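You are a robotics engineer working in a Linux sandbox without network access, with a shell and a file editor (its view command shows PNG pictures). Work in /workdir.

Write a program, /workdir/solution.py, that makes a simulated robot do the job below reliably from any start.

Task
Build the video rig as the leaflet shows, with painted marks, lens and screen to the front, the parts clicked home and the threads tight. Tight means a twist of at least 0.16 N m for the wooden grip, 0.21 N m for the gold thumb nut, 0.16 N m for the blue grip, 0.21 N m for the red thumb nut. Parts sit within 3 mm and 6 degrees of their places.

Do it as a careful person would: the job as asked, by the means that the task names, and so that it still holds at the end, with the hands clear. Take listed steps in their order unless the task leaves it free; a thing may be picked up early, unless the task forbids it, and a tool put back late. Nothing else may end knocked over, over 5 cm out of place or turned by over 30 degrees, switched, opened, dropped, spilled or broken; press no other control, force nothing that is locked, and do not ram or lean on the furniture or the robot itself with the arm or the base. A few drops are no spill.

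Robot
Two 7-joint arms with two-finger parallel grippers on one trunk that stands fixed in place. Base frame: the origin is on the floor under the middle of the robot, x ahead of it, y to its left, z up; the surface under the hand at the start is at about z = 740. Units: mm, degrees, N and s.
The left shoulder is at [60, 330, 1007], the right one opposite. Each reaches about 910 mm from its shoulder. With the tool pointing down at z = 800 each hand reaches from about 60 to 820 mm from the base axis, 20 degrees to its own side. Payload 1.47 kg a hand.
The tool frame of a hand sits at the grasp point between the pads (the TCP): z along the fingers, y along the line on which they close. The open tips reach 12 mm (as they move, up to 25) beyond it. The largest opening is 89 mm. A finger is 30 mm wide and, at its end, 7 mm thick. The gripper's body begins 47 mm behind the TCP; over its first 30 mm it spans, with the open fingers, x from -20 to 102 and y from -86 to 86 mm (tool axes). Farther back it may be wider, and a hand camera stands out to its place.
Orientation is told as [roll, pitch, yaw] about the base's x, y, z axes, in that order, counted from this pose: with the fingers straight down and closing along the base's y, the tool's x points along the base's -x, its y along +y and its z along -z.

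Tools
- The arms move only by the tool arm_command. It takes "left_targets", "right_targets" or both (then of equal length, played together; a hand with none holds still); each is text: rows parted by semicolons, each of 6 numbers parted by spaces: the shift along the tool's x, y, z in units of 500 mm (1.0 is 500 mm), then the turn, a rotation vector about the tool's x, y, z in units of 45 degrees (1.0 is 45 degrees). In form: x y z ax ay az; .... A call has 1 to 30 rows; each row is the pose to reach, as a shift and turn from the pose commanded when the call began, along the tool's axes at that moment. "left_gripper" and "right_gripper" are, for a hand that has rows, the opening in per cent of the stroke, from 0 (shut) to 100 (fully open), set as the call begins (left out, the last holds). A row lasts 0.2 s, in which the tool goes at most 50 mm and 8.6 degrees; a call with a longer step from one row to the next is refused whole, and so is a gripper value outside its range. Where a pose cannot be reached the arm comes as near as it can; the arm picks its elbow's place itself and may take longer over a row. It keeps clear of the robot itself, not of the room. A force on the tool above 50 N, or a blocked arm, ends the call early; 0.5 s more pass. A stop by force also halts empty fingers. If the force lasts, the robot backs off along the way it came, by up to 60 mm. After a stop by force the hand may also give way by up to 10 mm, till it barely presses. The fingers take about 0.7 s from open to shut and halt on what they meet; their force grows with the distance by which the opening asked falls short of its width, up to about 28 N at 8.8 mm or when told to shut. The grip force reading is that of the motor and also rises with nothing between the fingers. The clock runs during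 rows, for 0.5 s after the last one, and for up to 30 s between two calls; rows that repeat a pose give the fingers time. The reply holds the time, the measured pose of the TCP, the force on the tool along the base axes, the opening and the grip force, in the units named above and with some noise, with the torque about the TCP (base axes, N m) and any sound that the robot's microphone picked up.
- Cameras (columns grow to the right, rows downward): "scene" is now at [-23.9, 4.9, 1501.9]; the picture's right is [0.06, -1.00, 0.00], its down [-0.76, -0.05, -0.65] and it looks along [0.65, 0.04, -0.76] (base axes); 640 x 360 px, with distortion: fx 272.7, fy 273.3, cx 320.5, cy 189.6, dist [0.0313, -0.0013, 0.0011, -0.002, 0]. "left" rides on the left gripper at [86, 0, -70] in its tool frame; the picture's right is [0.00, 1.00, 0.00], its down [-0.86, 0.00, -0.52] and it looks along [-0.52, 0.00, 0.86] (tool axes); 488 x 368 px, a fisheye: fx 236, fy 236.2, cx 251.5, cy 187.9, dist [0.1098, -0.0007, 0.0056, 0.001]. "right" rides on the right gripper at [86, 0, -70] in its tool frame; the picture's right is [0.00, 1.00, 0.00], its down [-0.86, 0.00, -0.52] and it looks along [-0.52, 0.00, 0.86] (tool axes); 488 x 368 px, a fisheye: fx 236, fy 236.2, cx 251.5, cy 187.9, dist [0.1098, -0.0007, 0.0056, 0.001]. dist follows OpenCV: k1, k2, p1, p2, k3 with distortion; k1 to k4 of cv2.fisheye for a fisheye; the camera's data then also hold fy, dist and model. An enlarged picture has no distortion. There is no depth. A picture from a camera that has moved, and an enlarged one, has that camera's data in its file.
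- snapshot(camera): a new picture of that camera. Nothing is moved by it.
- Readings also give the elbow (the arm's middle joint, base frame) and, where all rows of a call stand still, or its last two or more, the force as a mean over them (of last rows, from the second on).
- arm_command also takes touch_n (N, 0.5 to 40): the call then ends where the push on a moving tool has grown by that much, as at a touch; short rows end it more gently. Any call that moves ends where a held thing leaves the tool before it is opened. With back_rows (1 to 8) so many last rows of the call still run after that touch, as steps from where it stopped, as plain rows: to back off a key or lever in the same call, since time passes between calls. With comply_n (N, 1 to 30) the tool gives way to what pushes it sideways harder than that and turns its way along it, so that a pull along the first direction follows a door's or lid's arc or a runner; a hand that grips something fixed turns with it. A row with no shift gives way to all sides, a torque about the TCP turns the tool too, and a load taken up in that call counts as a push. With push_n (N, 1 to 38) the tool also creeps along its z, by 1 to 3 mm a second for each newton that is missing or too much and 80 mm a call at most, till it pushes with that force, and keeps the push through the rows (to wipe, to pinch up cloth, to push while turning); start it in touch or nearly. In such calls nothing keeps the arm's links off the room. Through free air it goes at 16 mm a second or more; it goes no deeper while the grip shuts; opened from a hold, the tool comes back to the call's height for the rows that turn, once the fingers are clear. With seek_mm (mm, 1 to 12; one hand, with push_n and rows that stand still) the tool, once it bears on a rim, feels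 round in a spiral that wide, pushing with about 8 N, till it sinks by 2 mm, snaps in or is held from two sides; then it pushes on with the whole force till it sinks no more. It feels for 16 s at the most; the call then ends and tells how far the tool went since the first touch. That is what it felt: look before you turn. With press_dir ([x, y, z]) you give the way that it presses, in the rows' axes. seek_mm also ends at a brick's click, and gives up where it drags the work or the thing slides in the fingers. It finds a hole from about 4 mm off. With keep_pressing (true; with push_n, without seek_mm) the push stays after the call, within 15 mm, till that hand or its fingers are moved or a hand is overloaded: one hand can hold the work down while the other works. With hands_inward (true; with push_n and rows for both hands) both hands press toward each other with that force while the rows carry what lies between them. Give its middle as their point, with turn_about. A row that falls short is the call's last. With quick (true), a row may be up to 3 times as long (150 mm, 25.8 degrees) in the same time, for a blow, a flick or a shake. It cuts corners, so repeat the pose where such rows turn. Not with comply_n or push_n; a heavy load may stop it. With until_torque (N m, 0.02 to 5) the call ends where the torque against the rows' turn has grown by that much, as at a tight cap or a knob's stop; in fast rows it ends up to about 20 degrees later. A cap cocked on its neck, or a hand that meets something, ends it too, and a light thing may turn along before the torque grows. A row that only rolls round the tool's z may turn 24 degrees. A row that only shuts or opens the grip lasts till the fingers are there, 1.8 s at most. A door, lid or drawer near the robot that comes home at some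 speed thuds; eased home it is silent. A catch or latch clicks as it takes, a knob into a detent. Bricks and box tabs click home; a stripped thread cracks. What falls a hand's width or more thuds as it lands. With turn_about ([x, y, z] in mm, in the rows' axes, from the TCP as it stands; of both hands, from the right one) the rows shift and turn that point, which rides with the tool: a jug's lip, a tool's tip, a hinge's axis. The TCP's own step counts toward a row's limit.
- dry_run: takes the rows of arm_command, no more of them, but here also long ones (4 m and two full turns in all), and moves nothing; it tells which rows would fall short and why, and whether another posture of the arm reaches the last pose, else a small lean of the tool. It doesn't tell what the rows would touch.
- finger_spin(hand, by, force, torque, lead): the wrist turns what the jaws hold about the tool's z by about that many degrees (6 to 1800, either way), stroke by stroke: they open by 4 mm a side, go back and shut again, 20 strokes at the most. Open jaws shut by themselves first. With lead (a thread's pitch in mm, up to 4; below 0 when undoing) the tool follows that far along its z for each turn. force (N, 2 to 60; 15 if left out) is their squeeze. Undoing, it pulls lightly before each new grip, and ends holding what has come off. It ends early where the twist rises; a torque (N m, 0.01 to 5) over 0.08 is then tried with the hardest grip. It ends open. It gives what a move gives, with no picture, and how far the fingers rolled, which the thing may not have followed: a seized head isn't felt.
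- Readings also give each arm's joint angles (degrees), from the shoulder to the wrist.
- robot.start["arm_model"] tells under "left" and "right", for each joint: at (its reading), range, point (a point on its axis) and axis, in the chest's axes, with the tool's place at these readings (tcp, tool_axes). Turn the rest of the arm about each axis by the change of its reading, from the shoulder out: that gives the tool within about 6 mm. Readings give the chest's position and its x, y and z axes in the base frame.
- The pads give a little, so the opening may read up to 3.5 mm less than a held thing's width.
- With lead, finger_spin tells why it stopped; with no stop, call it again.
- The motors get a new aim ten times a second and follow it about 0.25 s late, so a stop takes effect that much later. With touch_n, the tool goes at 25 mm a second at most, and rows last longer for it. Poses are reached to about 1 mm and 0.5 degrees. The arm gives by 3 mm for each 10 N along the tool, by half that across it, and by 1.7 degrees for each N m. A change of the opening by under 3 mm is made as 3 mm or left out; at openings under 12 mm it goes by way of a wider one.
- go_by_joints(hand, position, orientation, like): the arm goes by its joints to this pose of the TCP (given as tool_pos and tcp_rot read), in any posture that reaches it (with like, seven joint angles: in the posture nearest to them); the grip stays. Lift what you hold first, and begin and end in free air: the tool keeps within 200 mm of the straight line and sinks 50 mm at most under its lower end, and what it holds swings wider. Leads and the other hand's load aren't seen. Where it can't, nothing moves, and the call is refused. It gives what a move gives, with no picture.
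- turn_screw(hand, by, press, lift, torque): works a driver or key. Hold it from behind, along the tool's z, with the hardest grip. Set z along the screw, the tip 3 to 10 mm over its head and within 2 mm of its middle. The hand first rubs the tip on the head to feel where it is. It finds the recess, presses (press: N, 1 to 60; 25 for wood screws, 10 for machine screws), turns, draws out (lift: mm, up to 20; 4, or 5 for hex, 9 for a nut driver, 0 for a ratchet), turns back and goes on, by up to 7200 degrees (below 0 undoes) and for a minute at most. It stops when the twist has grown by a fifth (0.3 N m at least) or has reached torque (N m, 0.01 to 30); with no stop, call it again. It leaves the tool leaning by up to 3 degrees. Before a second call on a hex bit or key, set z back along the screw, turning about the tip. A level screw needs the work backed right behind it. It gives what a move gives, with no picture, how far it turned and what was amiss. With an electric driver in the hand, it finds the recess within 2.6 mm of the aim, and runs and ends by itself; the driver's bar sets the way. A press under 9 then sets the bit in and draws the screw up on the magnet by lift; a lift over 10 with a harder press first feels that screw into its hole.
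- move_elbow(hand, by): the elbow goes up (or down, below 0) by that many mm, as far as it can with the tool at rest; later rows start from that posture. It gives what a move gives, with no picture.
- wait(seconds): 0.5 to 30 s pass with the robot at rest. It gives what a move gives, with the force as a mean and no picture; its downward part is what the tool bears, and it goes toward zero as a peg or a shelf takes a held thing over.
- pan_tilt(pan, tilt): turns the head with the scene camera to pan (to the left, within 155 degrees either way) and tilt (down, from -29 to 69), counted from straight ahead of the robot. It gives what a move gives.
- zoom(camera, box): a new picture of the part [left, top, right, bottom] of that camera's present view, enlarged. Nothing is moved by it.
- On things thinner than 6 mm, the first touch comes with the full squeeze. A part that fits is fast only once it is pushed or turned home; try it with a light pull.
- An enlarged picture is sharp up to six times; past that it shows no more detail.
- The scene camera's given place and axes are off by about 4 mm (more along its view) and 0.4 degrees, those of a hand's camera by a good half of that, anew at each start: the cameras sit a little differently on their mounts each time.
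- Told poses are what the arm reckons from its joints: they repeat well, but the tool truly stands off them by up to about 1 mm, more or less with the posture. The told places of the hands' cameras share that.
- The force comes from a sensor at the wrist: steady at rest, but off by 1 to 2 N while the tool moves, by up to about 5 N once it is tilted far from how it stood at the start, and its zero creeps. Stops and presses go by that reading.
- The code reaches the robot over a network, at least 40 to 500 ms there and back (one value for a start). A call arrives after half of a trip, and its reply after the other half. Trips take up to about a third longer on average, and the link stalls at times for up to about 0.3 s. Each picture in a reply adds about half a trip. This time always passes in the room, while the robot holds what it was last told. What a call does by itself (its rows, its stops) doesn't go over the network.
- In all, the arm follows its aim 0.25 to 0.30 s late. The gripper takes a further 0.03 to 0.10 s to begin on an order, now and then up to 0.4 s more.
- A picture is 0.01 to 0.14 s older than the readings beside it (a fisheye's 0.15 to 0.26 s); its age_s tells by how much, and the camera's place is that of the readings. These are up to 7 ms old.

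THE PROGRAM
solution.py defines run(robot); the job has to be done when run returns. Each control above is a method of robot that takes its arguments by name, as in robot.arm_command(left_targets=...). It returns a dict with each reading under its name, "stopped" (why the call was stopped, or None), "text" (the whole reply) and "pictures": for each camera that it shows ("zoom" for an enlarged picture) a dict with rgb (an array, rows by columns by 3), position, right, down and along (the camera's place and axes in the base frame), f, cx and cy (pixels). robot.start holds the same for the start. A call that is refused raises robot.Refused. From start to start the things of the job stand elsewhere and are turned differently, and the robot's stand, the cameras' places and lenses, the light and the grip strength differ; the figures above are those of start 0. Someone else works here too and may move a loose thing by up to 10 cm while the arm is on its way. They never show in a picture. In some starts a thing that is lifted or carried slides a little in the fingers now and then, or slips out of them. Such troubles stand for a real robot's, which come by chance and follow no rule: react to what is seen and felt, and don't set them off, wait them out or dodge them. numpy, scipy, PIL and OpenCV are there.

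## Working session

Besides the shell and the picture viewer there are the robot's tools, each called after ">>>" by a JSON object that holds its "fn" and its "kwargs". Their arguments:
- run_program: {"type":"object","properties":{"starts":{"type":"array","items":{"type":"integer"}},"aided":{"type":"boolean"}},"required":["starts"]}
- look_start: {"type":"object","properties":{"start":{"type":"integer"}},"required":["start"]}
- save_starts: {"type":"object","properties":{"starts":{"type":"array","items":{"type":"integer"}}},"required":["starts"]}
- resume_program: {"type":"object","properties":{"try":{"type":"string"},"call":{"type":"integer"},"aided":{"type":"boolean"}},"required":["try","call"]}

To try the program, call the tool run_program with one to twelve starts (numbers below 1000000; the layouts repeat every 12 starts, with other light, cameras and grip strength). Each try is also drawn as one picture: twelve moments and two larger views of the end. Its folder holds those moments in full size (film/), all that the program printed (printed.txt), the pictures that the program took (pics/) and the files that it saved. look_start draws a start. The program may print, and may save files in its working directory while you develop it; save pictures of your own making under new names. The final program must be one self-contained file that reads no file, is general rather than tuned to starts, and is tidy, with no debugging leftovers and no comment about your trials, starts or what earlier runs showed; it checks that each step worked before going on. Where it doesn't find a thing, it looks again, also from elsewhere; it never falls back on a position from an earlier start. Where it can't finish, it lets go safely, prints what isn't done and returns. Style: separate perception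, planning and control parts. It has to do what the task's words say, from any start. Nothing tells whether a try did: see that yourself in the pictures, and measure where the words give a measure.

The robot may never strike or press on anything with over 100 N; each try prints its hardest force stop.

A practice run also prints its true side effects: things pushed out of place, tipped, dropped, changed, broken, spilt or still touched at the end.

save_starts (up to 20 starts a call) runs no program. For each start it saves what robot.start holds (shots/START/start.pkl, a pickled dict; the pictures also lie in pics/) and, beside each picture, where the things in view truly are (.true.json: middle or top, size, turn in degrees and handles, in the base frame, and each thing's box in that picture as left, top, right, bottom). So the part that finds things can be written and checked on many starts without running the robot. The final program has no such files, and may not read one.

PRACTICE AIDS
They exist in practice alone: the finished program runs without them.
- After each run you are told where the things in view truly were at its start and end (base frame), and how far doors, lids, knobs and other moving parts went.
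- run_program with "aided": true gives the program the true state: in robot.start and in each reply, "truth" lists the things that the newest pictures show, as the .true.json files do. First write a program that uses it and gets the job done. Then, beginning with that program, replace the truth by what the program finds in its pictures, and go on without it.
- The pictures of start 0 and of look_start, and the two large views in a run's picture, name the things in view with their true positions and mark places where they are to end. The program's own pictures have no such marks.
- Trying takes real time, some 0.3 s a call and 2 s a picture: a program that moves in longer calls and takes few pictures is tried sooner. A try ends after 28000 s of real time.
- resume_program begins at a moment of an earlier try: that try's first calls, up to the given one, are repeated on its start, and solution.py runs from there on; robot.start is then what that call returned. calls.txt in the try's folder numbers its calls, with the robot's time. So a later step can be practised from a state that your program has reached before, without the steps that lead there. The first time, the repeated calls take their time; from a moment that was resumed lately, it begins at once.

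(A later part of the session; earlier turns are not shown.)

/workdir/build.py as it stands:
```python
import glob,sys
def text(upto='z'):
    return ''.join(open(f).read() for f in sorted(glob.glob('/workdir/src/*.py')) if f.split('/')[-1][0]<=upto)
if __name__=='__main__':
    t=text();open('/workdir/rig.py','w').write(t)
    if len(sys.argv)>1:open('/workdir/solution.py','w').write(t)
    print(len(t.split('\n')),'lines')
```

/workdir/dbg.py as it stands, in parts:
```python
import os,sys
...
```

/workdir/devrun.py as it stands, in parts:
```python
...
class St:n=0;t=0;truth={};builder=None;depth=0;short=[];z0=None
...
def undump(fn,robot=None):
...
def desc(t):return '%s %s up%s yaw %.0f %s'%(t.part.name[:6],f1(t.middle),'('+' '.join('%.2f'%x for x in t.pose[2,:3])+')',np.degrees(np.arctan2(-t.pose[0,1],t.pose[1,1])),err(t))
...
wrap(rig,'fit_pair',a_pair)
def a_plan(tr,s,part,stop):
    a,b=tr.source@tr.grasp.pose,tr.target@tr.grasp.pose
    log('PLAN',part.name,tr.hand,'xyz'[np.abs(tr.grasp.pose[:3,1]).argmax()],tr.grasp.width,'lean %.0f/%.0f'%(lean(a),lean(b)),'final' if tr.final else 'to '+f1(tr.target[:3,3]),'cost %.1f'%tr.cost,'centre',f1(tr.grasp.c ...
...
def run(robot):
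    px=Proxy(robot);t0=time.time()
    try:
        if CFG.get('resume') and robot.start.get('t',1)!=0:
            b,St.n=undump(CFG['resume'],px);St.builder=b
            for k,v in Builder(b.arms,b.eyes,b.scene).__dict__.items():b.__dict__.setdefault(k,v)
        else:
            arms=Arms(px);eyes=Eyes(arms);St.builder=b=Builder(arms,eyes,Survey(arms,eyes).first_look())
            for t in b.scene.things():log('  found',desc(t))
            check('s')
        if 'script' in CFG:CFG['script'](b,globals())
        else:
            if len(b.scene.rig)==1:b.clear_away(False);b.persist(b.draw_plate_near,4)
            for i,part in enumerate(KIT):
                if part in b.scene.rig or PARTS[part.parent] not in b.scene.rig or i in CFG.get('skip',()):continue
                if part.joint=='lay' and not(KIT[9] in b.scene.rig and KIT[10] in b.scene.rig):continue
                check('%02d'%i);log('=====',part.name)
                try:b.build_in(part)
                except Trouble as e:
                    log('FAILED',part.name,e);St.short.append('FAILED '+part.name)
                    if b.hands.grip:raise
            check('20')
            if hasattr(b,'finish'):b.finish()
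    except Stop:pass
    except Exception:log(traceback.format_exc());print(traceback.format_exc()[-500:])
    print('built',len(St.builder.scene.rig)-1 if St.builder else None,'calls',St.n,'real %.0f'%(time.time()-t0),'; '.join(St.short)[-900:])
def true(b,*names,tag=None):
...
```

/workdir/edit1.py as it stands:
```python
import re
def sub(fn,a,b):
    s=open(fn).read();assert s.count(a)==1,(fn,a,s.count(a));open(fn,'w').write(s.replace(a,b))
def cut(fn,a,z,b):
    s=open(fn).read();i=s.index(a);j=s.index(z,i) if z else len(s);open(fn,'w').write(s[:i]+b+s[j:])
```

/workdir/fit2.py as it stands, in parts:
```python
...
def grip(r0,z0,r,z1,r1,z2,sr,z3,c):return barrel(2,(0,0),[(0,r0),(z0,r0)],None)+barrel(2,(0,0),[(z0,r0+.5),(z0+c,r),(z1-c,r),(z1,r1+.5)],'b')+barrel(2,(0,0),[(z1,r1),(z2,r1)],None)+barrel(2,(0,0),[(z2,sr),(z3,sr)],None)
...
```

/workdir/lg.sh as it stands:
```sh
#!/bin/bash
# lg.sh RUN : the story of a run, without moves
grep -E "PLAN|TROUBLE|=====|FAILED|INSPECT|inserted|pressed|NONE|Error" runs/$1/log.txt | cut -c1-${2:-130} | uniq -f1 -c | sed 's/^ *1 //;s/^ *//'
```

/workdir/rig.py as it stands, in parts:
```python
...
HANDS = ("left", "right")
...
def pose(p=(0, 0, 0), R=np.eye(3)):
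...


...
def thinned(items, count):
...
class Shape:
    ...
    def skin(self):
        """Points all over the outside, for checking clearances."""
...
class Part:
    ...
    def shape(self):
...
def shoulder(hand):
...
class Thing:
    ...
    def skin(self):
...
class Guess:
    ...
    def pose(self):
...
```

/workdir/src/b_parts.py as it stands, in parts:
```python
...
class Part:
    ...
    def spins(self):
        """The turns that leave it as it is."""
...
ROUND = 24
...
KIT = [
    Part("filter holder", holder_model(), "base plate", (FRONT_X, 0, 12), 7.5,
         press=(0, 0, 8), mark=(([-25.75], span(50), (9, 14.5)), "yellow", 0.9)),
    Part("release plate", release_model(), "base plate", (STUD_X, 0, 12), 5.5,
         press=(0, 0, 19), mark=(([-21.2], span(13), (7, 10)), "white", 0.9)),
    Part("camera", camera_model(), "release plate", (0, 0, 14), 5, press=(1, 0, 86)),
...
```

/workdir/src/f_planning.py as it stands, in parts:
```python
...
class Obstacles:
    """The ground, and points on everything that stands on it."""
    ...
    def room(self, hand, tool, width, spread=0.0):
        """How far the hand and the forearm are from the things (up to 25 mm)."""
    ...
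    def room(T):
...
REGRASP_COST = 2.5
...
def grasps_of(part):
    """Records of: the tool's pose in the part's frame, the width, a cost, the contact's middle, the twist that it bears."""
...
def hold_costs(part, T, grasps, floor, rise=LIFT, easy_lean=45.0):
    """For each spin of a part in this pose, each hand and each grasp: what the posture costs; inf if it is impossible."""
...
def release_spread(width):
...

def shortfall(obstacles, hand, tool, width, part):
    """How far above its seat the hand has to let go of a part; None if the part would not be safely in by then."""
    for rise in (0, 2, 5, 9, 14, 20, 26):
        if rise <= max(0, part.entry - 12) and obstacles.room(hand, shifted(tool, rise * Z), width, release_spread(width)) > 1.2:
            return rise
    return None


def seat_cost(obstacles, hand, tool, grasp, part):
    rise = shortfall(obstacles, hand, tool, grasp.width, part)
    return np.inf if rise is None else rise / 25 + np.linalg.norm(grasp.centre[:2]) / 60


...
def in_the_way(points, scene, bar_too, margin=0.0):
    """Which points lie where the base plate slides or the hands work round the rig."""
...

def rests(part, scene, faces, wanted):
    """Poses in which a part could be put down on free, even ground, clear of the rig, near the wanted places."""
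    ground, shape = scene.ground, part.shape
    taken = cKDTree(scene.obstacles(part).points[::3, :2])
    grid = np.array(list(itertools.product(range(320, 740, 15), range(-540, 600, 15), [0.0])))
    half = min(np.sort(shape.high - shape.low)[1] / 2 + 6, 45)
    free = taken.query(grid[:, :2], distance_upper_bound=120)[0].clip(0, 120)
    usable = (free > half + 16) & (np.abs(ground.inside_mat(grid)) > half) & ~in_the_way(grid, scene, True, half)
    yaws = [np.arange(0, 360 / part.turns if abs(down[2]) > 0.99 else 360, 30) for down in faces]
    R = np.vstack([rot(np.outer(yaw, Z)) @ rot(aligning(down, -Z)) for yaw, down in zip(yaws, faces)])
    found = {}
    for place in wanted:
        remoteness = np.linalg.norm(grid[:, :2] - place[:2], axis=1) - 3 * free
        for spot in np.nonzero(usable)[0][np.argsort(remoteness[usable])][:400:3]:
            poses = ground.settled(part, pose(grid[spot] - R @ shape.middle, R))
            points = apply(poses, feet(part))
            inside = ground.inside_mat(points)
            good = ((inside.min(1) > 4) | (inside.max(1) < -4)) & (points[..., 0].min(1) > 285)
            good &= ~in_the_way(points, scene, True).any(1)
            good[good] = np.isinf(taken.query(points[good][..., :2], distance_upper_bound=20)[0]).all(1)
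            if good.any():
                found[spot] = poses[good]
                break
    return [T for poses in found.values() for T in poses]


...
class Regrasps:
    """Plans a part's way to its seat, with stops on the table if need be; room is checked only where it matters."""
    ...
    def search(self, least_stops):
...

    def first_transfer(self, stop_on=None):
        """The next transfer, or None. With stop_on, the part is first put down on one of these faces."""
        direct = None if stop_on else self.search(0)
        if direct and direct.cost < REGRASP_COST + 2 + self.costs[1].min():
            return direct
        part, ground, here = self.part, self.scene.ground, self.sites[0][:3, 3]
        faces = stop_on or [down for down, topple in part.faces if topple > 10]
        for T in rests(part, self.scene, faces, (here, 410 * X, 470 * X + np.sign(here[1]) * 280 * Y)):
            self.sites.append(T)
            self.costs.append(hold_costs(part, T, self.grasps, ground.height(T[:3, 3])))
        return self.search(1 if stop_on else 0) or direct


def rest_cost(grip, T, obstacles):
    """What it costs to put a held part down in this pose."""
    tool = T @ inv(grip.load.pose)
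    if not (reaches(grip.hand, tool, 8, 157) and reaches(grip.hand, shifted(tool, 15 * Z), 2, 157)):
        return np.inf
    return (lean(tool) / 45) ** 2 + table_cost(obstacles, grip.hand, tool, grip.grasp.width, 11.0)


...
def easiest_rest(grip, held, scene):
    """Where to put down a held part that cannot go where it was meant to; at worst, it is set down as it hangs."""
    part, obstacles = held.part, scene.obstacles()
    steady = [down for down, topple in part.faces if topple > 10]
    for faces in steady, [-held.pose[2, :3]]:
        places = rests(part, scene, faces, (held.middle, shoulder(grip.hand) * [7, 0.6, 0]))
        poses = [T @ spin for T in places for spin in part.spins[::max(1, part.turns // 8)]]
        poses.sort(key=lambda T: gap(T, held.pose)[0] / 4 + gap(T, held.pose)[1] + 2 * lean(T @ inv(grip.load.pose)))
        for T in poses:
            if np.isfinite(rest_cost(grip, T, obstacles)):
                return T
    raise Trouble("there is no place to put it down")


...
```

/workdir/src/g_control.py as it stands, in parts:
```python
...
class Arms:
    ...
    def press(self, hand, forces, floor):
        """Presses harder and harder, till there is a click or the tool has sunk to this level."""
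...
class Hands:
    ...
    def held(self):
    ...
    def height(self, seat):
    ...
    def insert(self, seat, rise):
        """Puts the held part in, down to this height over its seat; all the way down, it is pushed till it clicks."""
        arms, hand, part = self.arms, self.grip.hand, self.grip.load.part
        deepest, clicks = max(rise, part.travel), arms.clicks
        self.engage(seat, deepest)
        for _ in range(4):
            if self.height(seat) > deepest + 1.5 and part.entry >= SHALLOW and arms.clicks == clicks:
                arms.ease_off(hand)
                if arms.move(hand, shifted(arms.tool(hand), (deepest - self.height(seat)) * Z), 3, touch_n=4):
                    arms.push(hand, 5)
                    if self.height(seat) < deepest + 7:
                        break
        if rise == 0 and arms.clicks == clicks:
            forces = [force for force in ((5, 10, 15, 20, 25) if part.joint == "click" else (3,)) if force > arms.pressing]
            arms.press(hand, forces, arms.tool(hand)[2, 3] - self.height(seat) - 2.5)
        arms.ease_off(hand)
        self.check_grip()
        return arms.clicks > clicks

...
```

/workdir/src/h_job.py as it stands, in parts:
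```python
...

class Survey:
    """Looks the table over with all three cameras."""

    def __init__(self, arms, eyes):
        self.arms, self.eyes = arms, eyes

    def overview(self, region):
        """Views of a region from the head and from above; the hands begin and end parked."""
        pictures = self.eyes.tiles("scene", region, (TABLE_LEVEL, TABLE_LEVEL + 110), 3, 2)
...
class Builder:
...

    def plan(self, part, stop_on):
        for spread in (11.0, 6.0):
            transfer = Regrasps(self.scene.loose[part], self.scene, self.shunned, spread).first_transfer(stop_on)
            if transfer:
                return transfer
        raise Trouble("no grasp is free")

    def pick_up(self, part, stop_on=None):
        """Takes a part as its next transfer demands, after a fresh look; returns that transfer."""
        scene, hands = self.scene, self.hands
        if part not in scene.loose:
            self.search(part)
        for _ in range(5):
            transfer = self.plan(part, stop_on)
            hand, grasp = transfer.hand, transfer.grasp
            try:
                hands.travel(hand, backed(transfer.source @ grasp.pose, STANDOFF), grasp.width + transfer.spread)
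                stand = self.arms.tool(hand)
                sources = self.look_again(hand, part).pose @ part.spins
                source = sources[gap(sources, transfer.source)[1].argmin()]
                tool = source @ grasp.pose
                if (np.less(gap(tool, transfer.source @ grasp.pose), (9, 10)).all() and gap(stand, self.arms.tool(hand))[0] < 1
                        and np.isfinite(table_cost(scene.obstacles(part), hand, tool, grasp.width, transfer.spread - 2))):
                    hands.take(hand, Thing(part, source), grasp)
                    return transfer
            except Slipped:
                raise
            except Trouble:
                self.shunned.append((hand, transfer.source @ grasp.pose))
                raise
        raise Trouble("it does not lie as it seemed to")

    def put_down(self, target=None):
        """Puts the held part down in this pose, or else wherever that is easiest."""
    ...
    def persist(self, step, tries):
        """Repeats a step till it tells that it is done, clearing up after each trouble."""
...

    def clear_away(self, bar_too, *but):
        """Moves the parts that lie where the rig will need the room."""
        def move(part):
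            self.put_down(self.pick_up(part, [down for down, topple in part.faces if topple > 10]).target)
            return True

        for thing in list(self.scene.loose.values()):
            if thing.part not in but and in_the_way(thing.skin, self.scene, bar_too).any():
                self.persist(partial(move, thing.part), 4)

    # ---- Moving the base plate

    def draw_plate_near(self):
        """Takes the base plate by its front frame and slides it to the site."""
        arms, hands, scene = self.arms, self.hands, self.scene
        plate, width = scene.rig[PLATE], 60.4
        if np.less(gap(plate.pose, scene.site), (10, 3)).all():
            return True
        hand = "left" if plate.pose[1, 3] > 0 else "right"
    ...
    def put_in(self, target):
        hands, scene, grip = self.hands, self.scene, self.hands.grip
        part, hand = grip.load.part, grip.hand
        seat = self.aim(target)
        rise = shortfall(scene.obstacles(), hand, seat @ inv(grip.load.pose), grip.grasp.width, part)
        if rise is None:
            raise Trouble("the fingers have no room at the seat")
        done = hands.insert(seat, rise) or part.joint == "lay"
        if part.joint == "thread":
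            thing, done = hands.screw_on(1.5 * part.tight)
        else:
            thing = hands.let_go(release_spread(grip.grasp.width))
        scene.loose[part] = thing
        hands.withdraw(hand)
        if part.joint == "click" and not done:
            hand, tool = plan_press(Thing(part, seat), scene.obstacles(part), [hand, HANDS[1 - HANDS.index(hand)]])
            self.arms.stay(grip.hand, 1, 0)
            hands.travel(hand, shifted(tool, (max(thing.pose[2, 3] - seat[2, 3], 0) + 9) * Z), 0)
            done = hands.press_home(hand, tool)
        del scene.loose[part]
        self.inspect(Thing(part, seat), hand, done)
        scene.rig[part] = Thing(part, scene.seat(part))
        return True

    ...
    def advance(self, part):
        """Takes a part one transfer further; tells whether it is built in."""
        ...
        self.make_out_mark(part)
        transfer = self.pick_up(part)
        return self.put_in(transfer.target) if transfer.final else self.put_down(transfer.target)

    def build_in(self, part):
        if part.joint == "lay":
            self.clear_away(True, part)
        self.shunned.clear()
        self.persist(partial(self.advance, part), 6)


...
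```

```bash
cd /workdir; python3 - <<'E'
from edit1 import *
f='src/f_planning.py';t='src/e_tracking.py';h='src/h_job.py';g='src/g_control.py';b='src/b_parts.py'
cut(f,"    def first_transfer(self","def rest_cost(",'''    def first_transfer(self, aside=False):
        """The next transfer, or None. With aside, the part is first put down somewhere else."""
        direct = None if aside else self.search(0)
        if direct and direct.cost < REGRASP_COST + 2 + self.costs[1].min():
            return direct
        part, ground, here = self.part, self.scene.ground, self.sites[0][:3, 3]
        near = [here, 410 * X, 470 * X + np.sign(here[1]) * 280 * Y]
        wide = [np.array([x, y]) for x in (370, 560) for y in (-420, -250, 250, 420)]
        for places in near, wide:
            for T in rests(part, self.scene, places):
                self.sites.append(T)
                self.costs.append(hold_costs(part, T, self.grasps, ground.height(T[:3, 3])))
            transfer = self.search(int(aside))
            if transfer and (transfer.cost < 14 or places is wide) or not np.isfinite(self.costs[0]).any():
                return transfer
        return direct


''')
sub(f,"def rests(part, scene, faces, wanted):","def rests(part, scene, wanted, faces=None):")
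sub(f,"    ground, shape = scene.ground, part.shape\n    taken","    ground, shape = scene.ground, part.shape\n    faces = faces or [down for down, topple in part.faces if topple > 10 or part.turns == ROUND]\n    taken")
cut(f,"    steady = [down for down","        poses = [T @ spin","""    for faces in None, [-held.pose[2, :3]]:
        places = rests(part, scene, (held.middle, shoulder(grip.hand) * [7, 0.6, 0]), faces)
""")
sub(f,"def shortfall(obstacles, hand, tool, width, part):","def shortfall(obstacles, hand, tool, width, part, margin):")
sub(f,"release_spread(width)) > 1.2:","release_spread(width)) > margin:")
sub(f,"rise = shortfall(obstacles, hand, tool, grasp.width, part)","rise = shortfall(obstacles, hand, tool, grasp.width, part, 1.8)")
sub(h,"grip.grasp.width, part)\n        if rise is None","grip.grasp.width, part, 0.7)\n        if rise is None")
cut(h,"    def plan(self, part","    def pick_up(",'''    def plan(self, part, aside):
        for spread in (11.0, 6.0):
            transfer = Regrasps(self.scene.loose[part], self.scene, self.shunned, spread).first_transfer(aside)
            if transfer:
                return transfer
        raise Blocked("no grasp is free")

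''')
sub(h,"def pick_up(self, part, stop_on=None):","def pick_up(self, part, aside=False):")
sub(h,"self.plan(part, stop_on)","self.plan(part, aside)")
cut(h,"    def clear_away(","    # ---- Moving the base",'''    def move_aside(self, part, depth=0):
        """Puts a part down somewhere free; tells whether that is done, or only room was made for it."""
        try:
            transfer = self.pick_up(part, aside=True)
        except Blocked:
            if depth > 1:
                raise
            return self.make_room(part, depth + 1)
        self.put_down(transfer.target)
        return True

    def make_room(self, part, depth=0):
        """Moves away a neighbour that keeps the fingers from a part."""
        for other in neighbours(self.scene.loose[part], self.scene):
            with suppress(Blocked):
                self.move_aside(other.part, depth + 1)
                return False
        raise Blocked("no grasp is free")

    def clear_away(self, bar_too, *but):
        """Moves the parts that lie where the rig will need the room."""
        for part in list(self.scene.loose):
            if part not in but and in_the_way(self.scene.loose[part].skin, self.scene, bar_too).any():
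                self.persist(partial(self.move_aside, part), 5)

''')
sub(h,"        transfer = self.pick_up(part)\n        return","        try:\n            transfer = self.pick_up(part)\n        except Blocked:\n            return self.make_room(part)\n        return")
sub(h,"class Survey:",'''class Blocked(Trouble):
    """No grasp of a part is free."""


class Survey:''')
sub(f,"def rest_cost(",'''def neighbours(thing, scene):
    """The loose things close to this one: first those whose removal frees the most grasps."""
    part, tree = thing.part, cKDTree(thing.skin[:, :2])
    grasps = grasps_of(part)
    holds = np.argwhere(np.isfinite(hold_costs(part, thing.pose, grasps, scene.ground.level)))
    rated = []
    for other in scene.loose.values():
        distance = tree.query(other.skin[::5, :2])[0].min()
        if other is not thing and distance < 80 and len(holds):
            alone = Obstacles(scene.ground, [other.skin])
            rooms = [alone.room(HANDS[h], thing.pose @ part.spins[spin] @ grasps.pose[i], grasps.width[i], 11.0)
                     for spin, h, i in thinned(holds, 60)]
            rated.append((np.mean(np.less(rooms, 1.5)) - distance / 1000, other))
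    return [other for share, other in sorted(rated, key=lambda pair: -pair[0]) if share > 0]


def rest_cost(''')
sub(g,'''            forces = [force for force in ((5, 10, 15, 20, 25) if part.joint == "click" else (3,)) if force > arms.pressing]
''','''            centred = part.joint == "click" and np.linalg.norm(self.grip.grasp.centre[:2] - part.press[:2]) < 12
            forces = [force for force in ((5, 10, 15, 20, 25) if centred else (4,)) if force > arms.pressing]
''')
sub('devrun.py',"def a_plan(tr,s,part,stop):","def a_plan(tr,s,part,aside):")
E
python3 build.py
cat > t6.py <<'E'
from dbg import *
b,_=undump('runs/018_start14/ck_s.pkl');S=b.scene
t=S.loose[KIT[10]];tr=Regrasps(t,S).first_transfer(True);print(tr.cost,desc(Thing(t.part,tr.target)))
b,_=undump('runs/018_start13/ck_s.pkl');S=b.scene
t=S.loose[KIT[3]];print(Regrasps(t,S).first_transfer(),[o.part.name for o in neighbours(t,S)])
tr=Regrasps(S.loose[KIT[8]],S).first_transfer(True);print(tr.cost,desc(Thing(KIT[8],tr.target)))
E
time python3 t6.py
```

```text
2493 lines
12.041523 blue g (425.0 -390.0 755.4) up(-0.13 -0.99 -0.00) yaw 52 
None ['lens hood', 'memory card']
6.096896 lens h (365.0 15.0 781.8) up(0.11 0.00 0.99) yaw 60 
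real	0m11.268s
user	0m11.130s
sys	0m0.128s
```

```bash
cd /workdir; python3 - <<'E'
from edit1 import *
f='src/f_planning.py'
cut(f,"        direct = None if aside","def neighbours(",'''        best = None if aside else self.search(0)
        part, ground, here = self.part, self.scene.ground, self.sites[0][:3, 3]
        near = [here, 410 * X, 470 * X + np.sign(here[1]) * 280 * Y]
        wide = [np.array([x, y]) for x in (370, 560) for y in (-420, -250, 250, 420)]
        for places, good_enough in (near, REGRASP_COST + 2 + self.costs[1].min()), (wide, 14):
            if best and best.cost < good_enough or np.isinf(self.costs[0]).all():
                break
            for T in rests(part, self.scene, places):
                self.sites.append(T)
                self.costs.append(hold_costs(part, T, self.grasps, ground.height(T[:3, 3])))
            best = self.search(int(aside)) or best
        return best


''')
sub('src/h_job.py',"self.persist(partial(self.advance, part), 6)","self.persist(partial(self.advance, part), 7)")
sub('devrun.py',"'; '.join(St.short)[-900:])","' '.join(x for x in St.short if not x[0].isdigit()),'troubles',sum(x[0].isdigit() for x in St.short))")
E
python3 build.py; rm -rf runs/018_*/pics runs/01[3-7]_*/pics
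```

```text
2491 lines
```

>>> {"fn": "run_program", "kwargs": {"starts": [12,13,14,16], "aided": true}}

```text
start 12: the program ran to its end; ended at 1044 s after 364 calls; force stops 0; side effects: none; picture: runs/019_start12/film.png
truly, at the start (base frame, mm): rig base plate middle [695.0, 30.0, 760.0], turned -90.0 degrees; yellow filter middle [780.0, 380.0, 794.0], turned -90.0 degrees; purple filter middle [780.0, 270.0, 794.0], turned -90.0 degrees; lens hood middle [486.0, 397.0, 786.0], turned 67.0 degrees; top bar middle [525.0, 30.0, 759.0], turned -90.0 degrees; white diffuser middle [780.0, -345.0, 779.0], turned -90.0 degrees; release plate middle [600.0, 200.0, 758.0], turned -90.0 degrees; white camera middle [670.0, 255.0, 791.0], turned -90.0 degrees; orange battery middle [601.0, 404.0, 755.0], turned 99.0 degrees; memory card middle [540.0, 280.0, 764.0], turned -90.0 degrees; bubble level middle [404.0, 264.0, 751.0], turned 101.0 degrees; filter holder middle [717.0, 389.0, 774.0], turned -86.0 degrees; wooden grip middle [780.0, -140.0, 821.0], turned -90.0 degrees; gold thumb nut middle [634.0, -222.0, 755.0], turned 169.0 degrees; blue grip middle [705.0, -140.0, 821.0], turned -90.0 degrees; red thumb nut middle [421.0, -131.0, 747.0], turned -100.0 degrees
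truly, at the end (base frame, mm): rig base plate middle [595.0, 31.0, 760.0], turned -90.0 degrees; yellow filter middle [542.0, 32.0, 816.0], turned -90.0 degrees; purple filter middle [560.0, 32.0, 816.0], turned -90.0 degrees; lens hood middle [507.0, 32.0, 811.0], turned -90.0 degrees; top bar middle [321.0, 376.0, 751.0], turned -91.0 degrees; white diffuser middle [780.0, -345.0, 779.0], turned -90.0 degrees; release plate middle [600.0, 200.0, 758.0], turned -90.0 degrees; white camera middle [380.0, -2.0, 783.0], turned -90.0 degrees; orange battery middle [601.0, 404.0, 755.0], turned 99.0 degrees; memory card middle [540.0, 280.0, 764.0], turned -90.0 degrees; bubble level middle [404.0, 264.0, 751.0], turned 101.0 degrees; filter holder middle [544.0, 31.0, 801.0], turned -90.0 degrees; wooden grip middle [640.0, 128.0, 834.0], turned 56.0 degrees; gold thumb nut middle [634.0, -222.0, 755.0], turned 169.0 degrees; blue grip middle [639.0, -66.0, 834.0], turned 20.0 degrees; red thumb nut middle [421.0, -131.0, 747.0], turned -100.0 degrees
built 6 calls 364 real 899 fil+ FAILED release plate pur- yel- len- woo+ blu+ FAILED top bar troubles 25

start 13: the program ran to its end; ended at 989 s after 382 calls; force stops 0; side effects: none; picture: runs/019_start13/film.png
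truly, at the start (base frame, mm): rig base plate middle [695.0, 30.0, 760.0], turned -90.0 degrees; yellow filter middle [780.0, 380.0, 794.0], turned -90.0 degrees; purple filter middle [780.0, 270.0, 794.0], turned -90.0 degrees; lens hood middle [469.0, 364.0, 774.0], turned 67.0 degrees; top bar middle [501.0, 25.0, 759.0], turned 81.0 degrees; white diffuser middle [780.0, -345.0, 779.0], turned -90.0 degrees; release plate middle [600.0, 200.0, 758.0], turned -90.0 degrees; white camera middle [696.0, 268.0, 791.0], turned -90.0 degrees; orange battery middle [508.0, 329.0, 755.0], turned -174.0 degrees; memory card middle [540.0, 280.0, 764.0], turned -90.0 degrees; bubble level middle [597.0, 297.0, 759.0], turned -39.0 degrees; filter holder middle [646.0, 395.0, 774.0], turned -77.0 degrees; wooden grip middle [734.0, -169.0, 763.0], turned 93.0 degrees; gold thumb nut middle [633.0, -221.0, 755.0], turned 176.0 degrees; blue grip middle [708.0, -111.0, 763.0], turned 95.0 degrees; red thumb nut middle [489.0, -258.0, 752.0], turned -10.0 degrees
truly, at the end (base frame, mm): rig base plate middle [596.0, 31.0, 760.0], turned -90.0 degrees; yellow filter middle [545.0, 31.0, 815.0], turned -90.0 degrees; purple filter middle [563.0, 31.0, 816.0], turned -90.0 degrees; lens hood middle [510.0, 31.0, 812.0], turned -90.0 degrees; top bar middle [379.0, 210.0, 751.0], turned 90.0 degrees; white diffuser middle [780.0, -345.0, 779.0], turned -90.0 degrees; release plate middle [600.0, 200.0, 758.0], turned -90.0 degrees; white camera middle [470.0, 526.0, 783.0], turned 60.0 degrees; orange battery middle [508.0, 329.0, 755.0], turned -174.0 degrees; memory card middle [540.0, 280.0, 764.0], turned -90.0 degrees; bubble level middle [597.0, 297.0, 759.0],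 turned -39.0 degrees; filter holder middle [547.0, 31.0, 800.0], turned -90.0 degrees; wooden grip middle [641.0, 128.0, 834.0], turned -168.0 degrees; gold thumb nut middle [633.0, -221.0, 755.0], turned 176.0 degrees; blue grip middle [642.0, -66.0, 834.0], turned 127.0 degrees; red thumb nut middle [488.0, -258.0, 752.0], turned -11.0 degrees
built 6 calls 382 real 870 fil+ FAILED release plate pur- yel- len- woo+ blu+ FAILED top bar troubles 14

start 14: the program ran to its end; ended at 1148 s after 514 calls; force stops 1, the hardest at 57 N; side effects: rig nut0 is still touched; picture: runs/019_start14/film.png
truly, at the start (base frame, mm): rig base plate middle [695.0, 30.0, 760.0], turned -90.0 degrees; yellow filter middle [780.0, 380.0, 794.0], turned -90.0 degrees; purple filter middle [780.0, 270.0, 794.0], turned -90.0 degrees; lens hood middle [532.0, 395.0, 791.0], turned -90.0 degrees; top bar middle [410.0, 44.0, 751.0], turned 86.0 degrees; white diffuser middle [780.0, -345.0, 779.0], turned -90.0 degrees; release plate middle [733.0, 358.0, 758.0], turned 66.0 degrees; white camera middle [632.0, 259.0, 791.0], turned 167.0 degrees; orange battery middle [387.0, 413.0, 747.0], turned 102.0 degrees; memory card middle [540.0, 280.0, 764.0], turned -90.0 degrees; bubble level middle [618.0, 406.0, 759.0], turned -96.0 degrees; filter holder middle [698.0, 458.0, 773.0], turned 4.0 degrees; wooden grip middle [746.0, -133.0, 821.0], turned 52.0 degrees; gold thumb nut middle [640.0, -262.0, 755.0], turned 29.0 degrees; blue grip middle [694.0, -120.0, 763.0], turned 111.0 degrees; red thumb nut middle [603.0, -150.0, 755.0], turned -70.0 degrees
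truly, at the end (base frame, mm): rig base plate middle [466.0, 66.0, 762.0], turned -22.0 degrees; yellow filter middle [447.0, 19.0, 819.0], turned -22.0 degrees; purple filter middle [453.0, 36.0, 819.0], turned -22.0 degrees; lens hood middle [434.0, -14.0, 815.0], turned -22.0 degrees; top bar middle [483.0, 110.0, 898.0], turned -22.0 degrees; white diffuser middle [780.0, -345.0, 779.0], turned -90.0 degrees; release plate middle [733.0, 358.0, 758.0], turned 66.0 degrees; white camera middle [426.0, 315.0, 783.0], turned -90.0 degrees; orange battery middle [387.0, 413.0, 747.0], turned 102.0 degrees; memory card middle [540.0, 280.0, 764.0], turned -90.0 degrees; bubble level middle [618.0, 406.0, 759.0], turned -96.0 degrees; filter holder middle [448.0, 21.0, 804.0], turned -22.0 degrees; wooden grip middle [393.0, 146.0, 835.0], turned -32.0 degrees; gold thumb nut middle [394.0, 147.0, 912.0], turned 164.0 degrees; blue grip middle [573.0, 73.0, 835.0], turned -125.0 degrees; red thumb nut middle [427.0, -391.0, 747.0], turned -117.0 degrees
s.travel(grip.hand, above @ inv(grip.load.pose))
    ~~~~~~~~~~~~^^^^^^^^^^^^^^^^^^^^^^^^^^^^^^^^^^^^^^^^
  File "/workdir/devrun.py", line 55, in g
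    try:r=f(*a,**k)
          ~^^^^^^^^
  File "/workdir/rig.py", line 1982, in travel
    raise Trouble(f"the hand did not get there ({stopped})")
rig.Trouble: the hand did not get there (stopped in row 14 (left hand): the force on the tool passed its limit at 57 N (the readings are from after the stop); the commanded pose is now the measured one)

built 7 calls 514 real 1042 fil+ FAILED release plate pur- yel- len- woo+ blu+ top+ FAILED gold thumb nut troubles 23

start 16: the program ran to its end; ended at 1326 s after 588 calls; force stops 0; side effects: none; picture: runs/019_start16/film.png
truly, at the start (base frame, mm): rig base plate middle [695.0, -20.0, 760.0], turned -90.0 degrees; yellow filter middle [780.0, 330.0, 794.0], turned -90.0 degrees; purple filter middle [780.0, 220.0, 794.0], turned -90.0 degrees; lens hood middle [353.0, 284.0, 760.0], turned -28.0 degrees; top bar middle [525.0, -20.0, 759.0], turned -90.0 degrees; white diffuser middle [780.0, -395.0, 779.0], turned -90.0 degrees; release plate middle [600.0, 150.0, 758.0], turned -90.0 degrees; white camera middle [670.0, 205.0, 791.0], turned -90.0 degrees; orange battery middle [390.0, 215.0, 747.0], turned -133.0 degrees; memory card middle [540.0, 230.0, 764.0], turned -90.0 degrees; bubble level middle [626.0, 333.0, 759.0], turned 46.0 degrees; filter holder middle [719.0, 319.0, 774.0], turned -112.0 degrees; wooden grip middle [692.0, -233.0, 763.0], turned -160.0 degrees; gold thumb nut middle [629.0, -447.0, 752.0], turned -39.0 degrees; blue grip middle [764.0, -206.0, 763.0], turned 75.0 degrees; red thumb nut middle [502.0, -266.0, 755.0], turned -112.0 degrees
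truly, at the end (base frame, mm): rig base plate middle [597.0, -23.0, 760.0], turned -90.0 degrees; yellow filter middle [547.0, -24.0, 816.0], turned -91.0 degrees; purple filter middle [565.0, -23.0, 816.0], turned -90.0 degrees; lens hood middle [511.0, -23.0, 813.0], turned -91.0 degrees; top bar middle [424.0, -15.0, 751.0], turned -90.0 degrees; white diffuser middle [780.0, -395.0, 779.0], turned -90.0 degrees; release plate middle [609.0, 167.0, 758.0], turned -97.0 degrees; white camera middle [588.0, 57.0, 804.0], turned -64.0 degrees; orange battery middle [390.0, 215.0, 747.0], turned -133.0 degrees; memory card middle [540.0, 230.0, 764.0], turned -90.0 degrees; bubble level middle [626.0, 333.0, 759.0], turned 46.0 degrees; filter holder middle [548.0, -23.0, 801.0], turned -91.0 degrees; wooden grip middle [643.0, 74.0, 834.0], turned -43.0 degrees; gold thumb nut middle [629.0, -448.0, 751.0], turned -39.0 degrees; blue grip middle [319.0, -1.0, 813.0], turned 112.0 degrees; red thumb nut middle [502.0, -266.0, 755.0], turned -112.0 degrees
built 4 calls 588 real 1083 fil+ FAILED release plate pur- yel- FAILED lens hood woo+ FAILED blue grip troubles 24
```

```bash
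cd /workdir; ./lg.sh 019_start12 120 | tail -n +6; sed -n '/===== purple/,/INSPECT/p' runs/019_start12/log.txt | cut -c1-140 | tail -n +11
```

```text
132  INSPECT filter holder done True sup 0.80 seen 2449 doubt (0.3 0.3 0.2 0.1 0.1 0.1) err(-0.6 0.2 -0.2) [761.0, 839.0
132 ===== release plate
135 TROUBLE in plan : no grasp is free
135 PLAN camera left x 39.8 lean 1/0 to (400.4 0.0 740.5) cost 7.0 centre (0.0 -42.0 50.9)
2 150 TROUBLE in plan : no grasp is free
150 PLAN lens hood left y 63.6 lean 12/6 to (405.7 371.1 740.7) cost 5.5 centre (0.2 0.0 60.0)
10 165 TROUBLE in plan : no grasp is free
170 TROUBLE in persist : no grasp is free
170 FAILED release plate no grasp is free
170 ===== purple filter
170 PLAN purple filter left y 25.5 lean 15/15 final cost 2.0 centre (0.1 0.0 84.9)
195  inserted False height -0.7
210  pressed False
212  INSPECT purple filter done False sup 0.96 seen 719 doubt (0.3 0.4 0.3 0.2 0.1 0.2) err(-0.3 -0.3 -0.9) [769.0, 861.
212 ===== yellow filter
212 PLAN yellow filter left y 25.5 lean 15/15 final cost 2.3 centre (0.1 0.0 84.9)
237  inserted False height -0.4
252  pressed False
254  INSPECT yellow filter done False sup 0.97 seen 603 doubt (0.4 0.4 0.3 0.2 0.2 0.2) err(-0.3 -0.1 -0.9) [769.0, 861.
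254 ===== lens hood
254 PLAN lens hood left x 4.8 lean 6/0 final cost 1.8 centre (0.0 0.0 81.0)
273  inserted False height 7.6
288  pressed False
290  INSPECT lens hood done False sup 0.46 seen 874 doubt (0.4 0.4 0.4 0.4 0.3 0.3) err(1.3 0.3 1.1) [767.0, 855.0]
290 ===== wooden grip
290 PLAN wooden grip right x 29.8 lean 15/15 to (410.0 150.0 740.5) cost 6.7 centre (0.0 -0.1 103.0)
305 PLAN wooden grip left x 29.8 lean 0/0 final cost 2.0 centre (0.0 0.0 103.5)
323  inserted False height 5.5
332  INSPECT wooden grip done True sup 0.84 seen 721 doubt (0.3 0.3 0.3 0.1 0.1 1.8) err(0.5 -0.2 -0.3) [761.0, 907.0]
332 ===== blue grip
332 PLAN blue grip right x 29.8 lean 0/0 final cost 2.1 centre (0.0 0.0 103.5)
350  inserted False height 5.0
359  INSPECT blue grip done True sup 0.88 seen 797 doubt (0.3 0.3 0.2 0.1 0.1 1.6) err(0.5 0.3 -0.7) [761.0, 907.0]
359 ===== top bar
10 359 TROUBLE in plan : no grasp is free
364 TROUBLE in persist : no grasp is free
364 FAILED top bar no grasp is free
181  inhand sup 0.77 seen 638 d (-0.2 -0.4 0.7) (-0.0 0.2 0.3) doubt (0.4 0.3 0.5 0.2 0.2 0.3) err(-0.2 0.4 -0.9)
181  rig 0.90 (593.8 31.1 748.5) -0.3 err(-0.2 0.1 1.0)
181  pair seat-nominal (-0.3 -0.1 0.2) (0.3 -0.3 -0.2) held-seat (-2.4 0.2 87.3) (-0.3 0.2 0.2)
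182    l r2  (553.8 29.8 949.5) (0.0 15.1 179.6) F (-0.3 -0.4 -0.3)  w 25.9
184  inhand sup 0.79 seen 632 d (-0.1 0.0 -0.3) (0.0 -0.0 0.1) doubt (0.4 0.3 0.5 0.2 0.2 0.3) err(-0.5 0.1 -0.8)
184  rig 0.90 (593.9 31.0 748.5) -0.3 err(-0.1 0.0 1.0)
184  pair seat-nominal (-0.4 -0.0 0.2) (0.3 -0.1 -0.3) held-seat (-0.7 -1.1 77.6) (-0.2 0.1 -0.2)
184  insert rise 0 tool at seat (554.4 30.5 871.9)
185    l r1  @(0.6 0.7 74.5) (0.0 15.1 179.6) F (-0.1 -0.1 -0.5)  w 25.9
186    l r8 touch_n=3 @(-0.7 -0.7 62.6) (-0.5 15.6 179.8) F (-0.2 -0.1 -0.8)  w 25.9
187    l r21 touch_n=4 @(-0.7 -0.6 -0.1) (-0.5 15.6 179.8) F (-0.1 0.1 -0.3)  w 25.9
188    l r8 push_n=5 @(0.2 -0.4 -0.5) (-0.3 15.6 179.9) F (-0.4 0.0 4.8) T0.02 -0.10 -0.04 w 25.9
189    l r8 push_n=10 @(0.2 -0.4 -0.7) (-0.2 15.6 180.0) F (0.7 -0.3 8.5) T-0.11 -0.23 -0.03 w 25.9
190    l r8 push_n=15 @(0.5 -0.3 -0.8) (-0.3 15.3 180.0) F (-0.5 0.6 14.9) T-0.18 -0.11 -0.04 w 25.9
191    l r8 push_n=20 @(0.2 -0.2 -1.0) (-0.3 15.7 179.9) F (-0.4 0.3 20.2) T-0.07 -0.15 -0.02 w 25.9
192    l r8 push_n=25 @(0.5 -0.2 -1.0) (-0.3 16.1 179.9) F (-0.8 0.3 24.6) T0.01 -0.23 -0.03 w 25.9
193    l r6 push_n=10.5 @(-0.9 0.4 -1.0) (-0.3 15.7 179.6) F (0.1 -0.6 12.5) T-0.02 -0.07 -0.02 w 25.9
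194    l r6 push_n=4.4 @(-0.8 0.8 -0.7) (-0.3 15.5 179.7) F (1.2 -0.4 5.0) T0.10 -0.11 -0.06 w 25.9
195    l r6 push_n=1 @(-0.7 1.0 -0.7) (-0.3 15.3 179.7) F (-0.2 -0.2 2.0) T0.03 -0.06 -0.03 w 25.9
195  inserted False height -0.7
196    l r1 gripper=35.4 (553.2 32.0 870.2) (-0.3 15.3 179.7) F (0.1 -0.2 -0.4)  w 31.0
197    l r4  (541.3 31.5 913.3) (-0.3 15.3 179.7) F (-0.2 0.1 -0.6)  w 31.0
198    l r1 gripper=0.0 (541.6 31.5 913.3) (-0.3 15.3 179.7) F (-0.2 -0.1 -0.4)  w 0.0
199    l r5 gripper=0.0 (561.3 30.7 894.5) (-0.2 0.1 179.1) F (-0.2 0.1 -0.1)  w 0.0
199  press at (562.1 30.6 885.2)
200    l r8 touch_n=3 (562.9 30.9 885.5) (-0.2 0.1 179.7) F (-0.1 0.1 0.6)  w 0.0 touch8
201    l r8 push_n=7 (563.1 30.9 885.5) (-0.1 0.4 179.7) F (-0.2 0.2 6.7) T-0.06 0.01 -0.03 w 0.0
202    l r8 push_n=15 (563.6 30.8 885.2) (0.0 0.5 179.7) F (-0.7 0.7 15.5) T-0.01 0.04 -0.03 w 0.0
203    l r8 push_n=23 (563.5 30.9 885.1) (0.3 1.0 179.7) F (-0.6 0.1 22.5) T-0.05 0.05 -0.01 w 0.0
204    l r8 push_n=30 (563.3 30.9 885.0) (0.2 1.3 179.7) F (-0.3 -0.1 30.0) T0.00 0.04 0.00 w 0.0
205    l r8 push_n=36 (563.1 30.7 885.1) (0.4 1.7 179.7) F (-0.6 0.1 35.9) T0.01 0.03 -0.01 w 0.0
206    l r6 push_n=15.1 (562.2 30.9 885.4) (0.1 0.9 179.7) F (2.0 -0.5 16.6) T-0.09 -0.04 -0.04 w 0.0
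207    l r6 push_n=6.4 (561.9 31.1 885.5) (-0.1 0.3 179.6) F (1.4 -1.5 6.9) T-0.07 -0.03 -0.01 w 0.0
208    l r6 push_n=2.7 (561.6 31.2 885.4) (-0.3 0.0 179.6) F (0.9 -1.0 2.4) T-0.06 -0.05 -0.02 w 0.0
209    l r6 push_n=1 (561.1 31.7 885.4) (-0.4 -0.1 179.6) F (-0.1 0.0 0.4) T-0.05 -0.01 -0.02 w 0.0
210    l r4  (560.8 31.6 930.3) (-0.4 -0.1 179.6) F (0.0 0.1 -0.4)  w 0.0
210  pressed False
212  rig 0.89 (593.6 31.1 748.5) -0.4 err(-0.4 0.1 1.0)
212  pair seat-nominal (-0.2 0.1 -0.0) (0.2 -0.2 -0.1) held-seat (-0.5 0.4 -0.1) (-0.1 0.0 -0.1)
212  INSPECT purple filter done False sup 0.96 seen 719 doubt (0.3 0.4 0.3 0.2 0.1 0.2) err(-0.3 -0.3 -0.9) [769.0, 861.0]
```

```bash
cd /workdir; sed -n '/===== lens/,/INSPECT/p' runs/019_start12/log.txt | cut -c1-140 | tail -n +15; grep -c heard runs/019_start1*/log.txt; ls runs/004_start0/pics | grep png | head -30 | tr '\n' ' '; python3 -c "
import cv2,numpy as np
a=[cv2.imread('runs/019_start12/ov/%s.jpg'%f) for f in('0290_pair',)]
cv2.imwrite('v/a.jpg',np.vstack(a))"
```

```text
267  rig 0.85 (593.6 31.0 748.5) -0.4 err(-0.4 -0.0 1.0)
267  pair seat-nominal (-0.7 0.1 0.4) (0.1 -0.1 -0.3) held-seat (0.7 -0.3 78.0) (-0.0 -0.5 -0.0)
267  insert rise 5 tool at seat (527.5 32.6 870.9)
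268    l r1  @(-0.1 -0.3 74.0) (0.8 0.7 89.4) F (0.0 -0.2 -0.2)  w 4.7
269    l r8 touch_n=3 @(0.3 -0.3 63.0) (0.8 0.7 89.4) F (-0.5 0.0 -0.3)  w 4.7
270    l r20 touch_n=4 @(0.1 -0.6 7.3) (0.8 0.7 89.4) F (-0.3 0.0 0.5)  w 4.7 touch20
271    l r6 push_n=5 @(-0.0 -0.6 7.2) (0.5 0.8 89.4) F (-0.6 -0.3 4.1) T0.01 -0.08 0.00 w 4.7
272    l r6 push_n=2.1 @(-0.4 -0.1 7.2) (0.6 0.7 89.4) F (0.2 -0.5 2.6) T0.00 -0.08 -0.02 w 4.7
273    l r6 push_n=1 @(-0.6 0.3 7.6) (0.7 0.7 89.4) F (0.0 0.1 0.3) T-0.04 -0.08 -0.01 w 4.7
273  inserted False height 7.6
274    l r1 gripper=14.0 (526.9 32.4 879.2) (0.7 0.7 89.4) F (-1.2 -0.6 2.0)  w 11.5
275    l r3  (527.1 33.6 922.9) (0.7 0.7 89.5) F (-0.1 -0.4 -0.1)  w 11.9
276    l r1 gripper=0.0 (527.1 33.5 922.7) (0.8 0.7 89.4) F (0.0 0.1 0.0)  w 0.0
277    l r15 gripper=0.0 (521.8 30.8 896.9) (-0.1 0.1 179.5) F (-0.2 -0.4 0.5)  w 0.0
277  press at (521.6 31.4 879.5)
278    l r13 touch_n=3 (521.9 31.7 880.6) (-0.1 0.0 179.5) F (-0.2 0.0 0.6)  w 0.0 touch12
279    l r8 push_n=7 (521.6 31.5 879.8) (0.1 0.3 179.5) F (-0.5 0.0 5.4) T-0.04 -0.02 -0.01 w 0.0
280    l r8 push_n=15 (520.5 31.8 879.3) (0.4 0.9 179.5) F (-0.9 -0.6 14.4) T0.01 -0.02 0.01 w 0.0
281    l r8 push_n=23 (520.1 31.8 879.1) (0.3 1.4 179.5) F (-1.1 0.3 23.3) T0.03 -0.09 -0.03 w 0.0
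282    l r8 push_n=30 (519.2 31.5 878.8) (0.2 2.8 179.5) F (-0.4 -1.1 29.2) T0.02 -0.21 0.02 w 0.0
283    l r8 push_n=36 (517.8 31.6 878.5) (0.6 4.8 179.6) F (-0.5 -0.4 35.1) T-0.04 -0.22 -0.02 w 0.0
284    l r6 push_n=15.1 (515.3 31.9 878.8) (0.1 4.4 179.4) F (0.2 -1.7 16.1) T-0.03 -0.09 0.01 w 0.0
285    l r6 push_n=6.4 (514.5 31.9 879.0) (0.3 4.0 179.7) F (0.6 -0.8 7.3) T-0.02 -0.04 -0.03 w 0.0
286    l r6 push_n=2.7 (513.7 32.6 879.2) (0.3 3.9 179.7) F (0.8 -1.1 2.8) T0.00 -0.01 -0.03 w 0.0
287    l r6 push_n=1 (512.9 32.9 878.9) (0.1 3.7 179.7) F (0.3 0.6 1.0) T-0.03 -0.08 -0.02 w 0.0
288    l r4  (513.0 32.9 923.8) (0.2 3.8 179.7) F (-0.2 -0.2 0.2)  w 0.0
288  pressed False
290  rig 0.78 (593.5 31.0 748.5) -0.4 err(-0.5 0.0 1.0)
290  pair seat-nominal (-0.6 0.1 0.0) (0.0 -0.0 -0.2) held-seat (-1.7 -1.1 1.0) (-1.1 1.5 -1.0)
290  INSPECT lens hood done False sup 0.46 seen 874 doubt (0.4 0.4 0.4 0.4 0.3 0.3) err(1.3 0.3 1.1) [767.0, 855.0]
runs/019_start12/log.txt:1
runs/019_start13/log.txt:1
runs/019_start14/log.txt:1
runs/019_start16/log.txt:1
000_left.png 000_right.png 000_scene.png 003_zoom.png 004_zoom.png 006_zoom.png 007_zoom.png 010_left.png 
```

View /workdir/v/a.jpg

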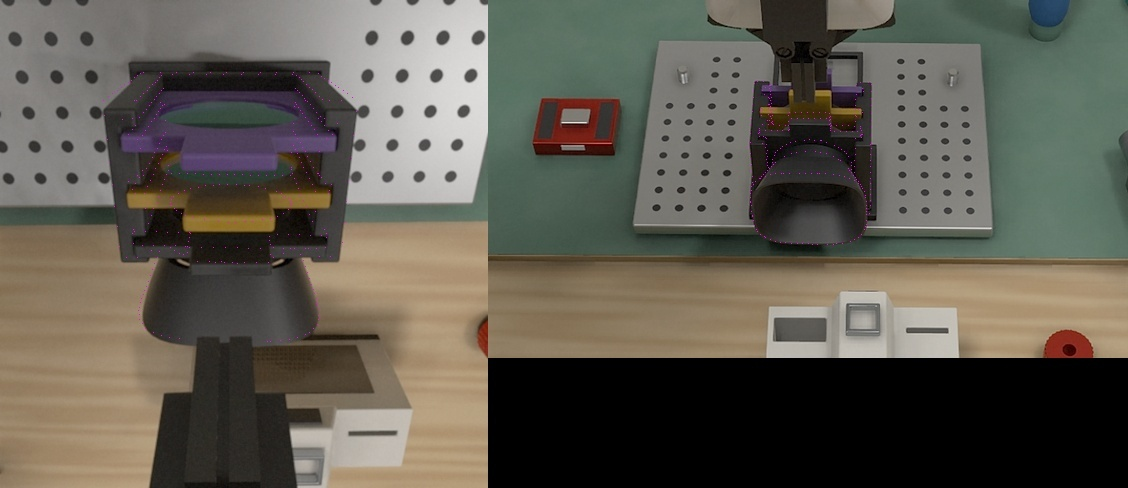

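```bash
cd /workdir; python3 -c "
import cv2,numpy as np
a=[cv2.imread('runs/004_start0/pics/%s_zoom.png'%f) for f in('003','004','006','007')]
print([x.shape for x in a])
a=[cv2.resize(x,(760,int(760*x.shape[0]/x.shape[1])),interpolation=cv2.INTER_CUBIC) for x in a]
H=max(x.shape[0] for x in a);a=[np.pad(x,((0,H-x.shape[0]),(0,0),(0,0))) for x in a]
cv2.imwrite('v/a.jpg',np.vstack([np.hstack(a[:2]),np.hstack(a[2:])]))"
```

```text
[(488, 488, 3), (488, 488, 3), (488, 488, 3), (488, 488, 3)]
```

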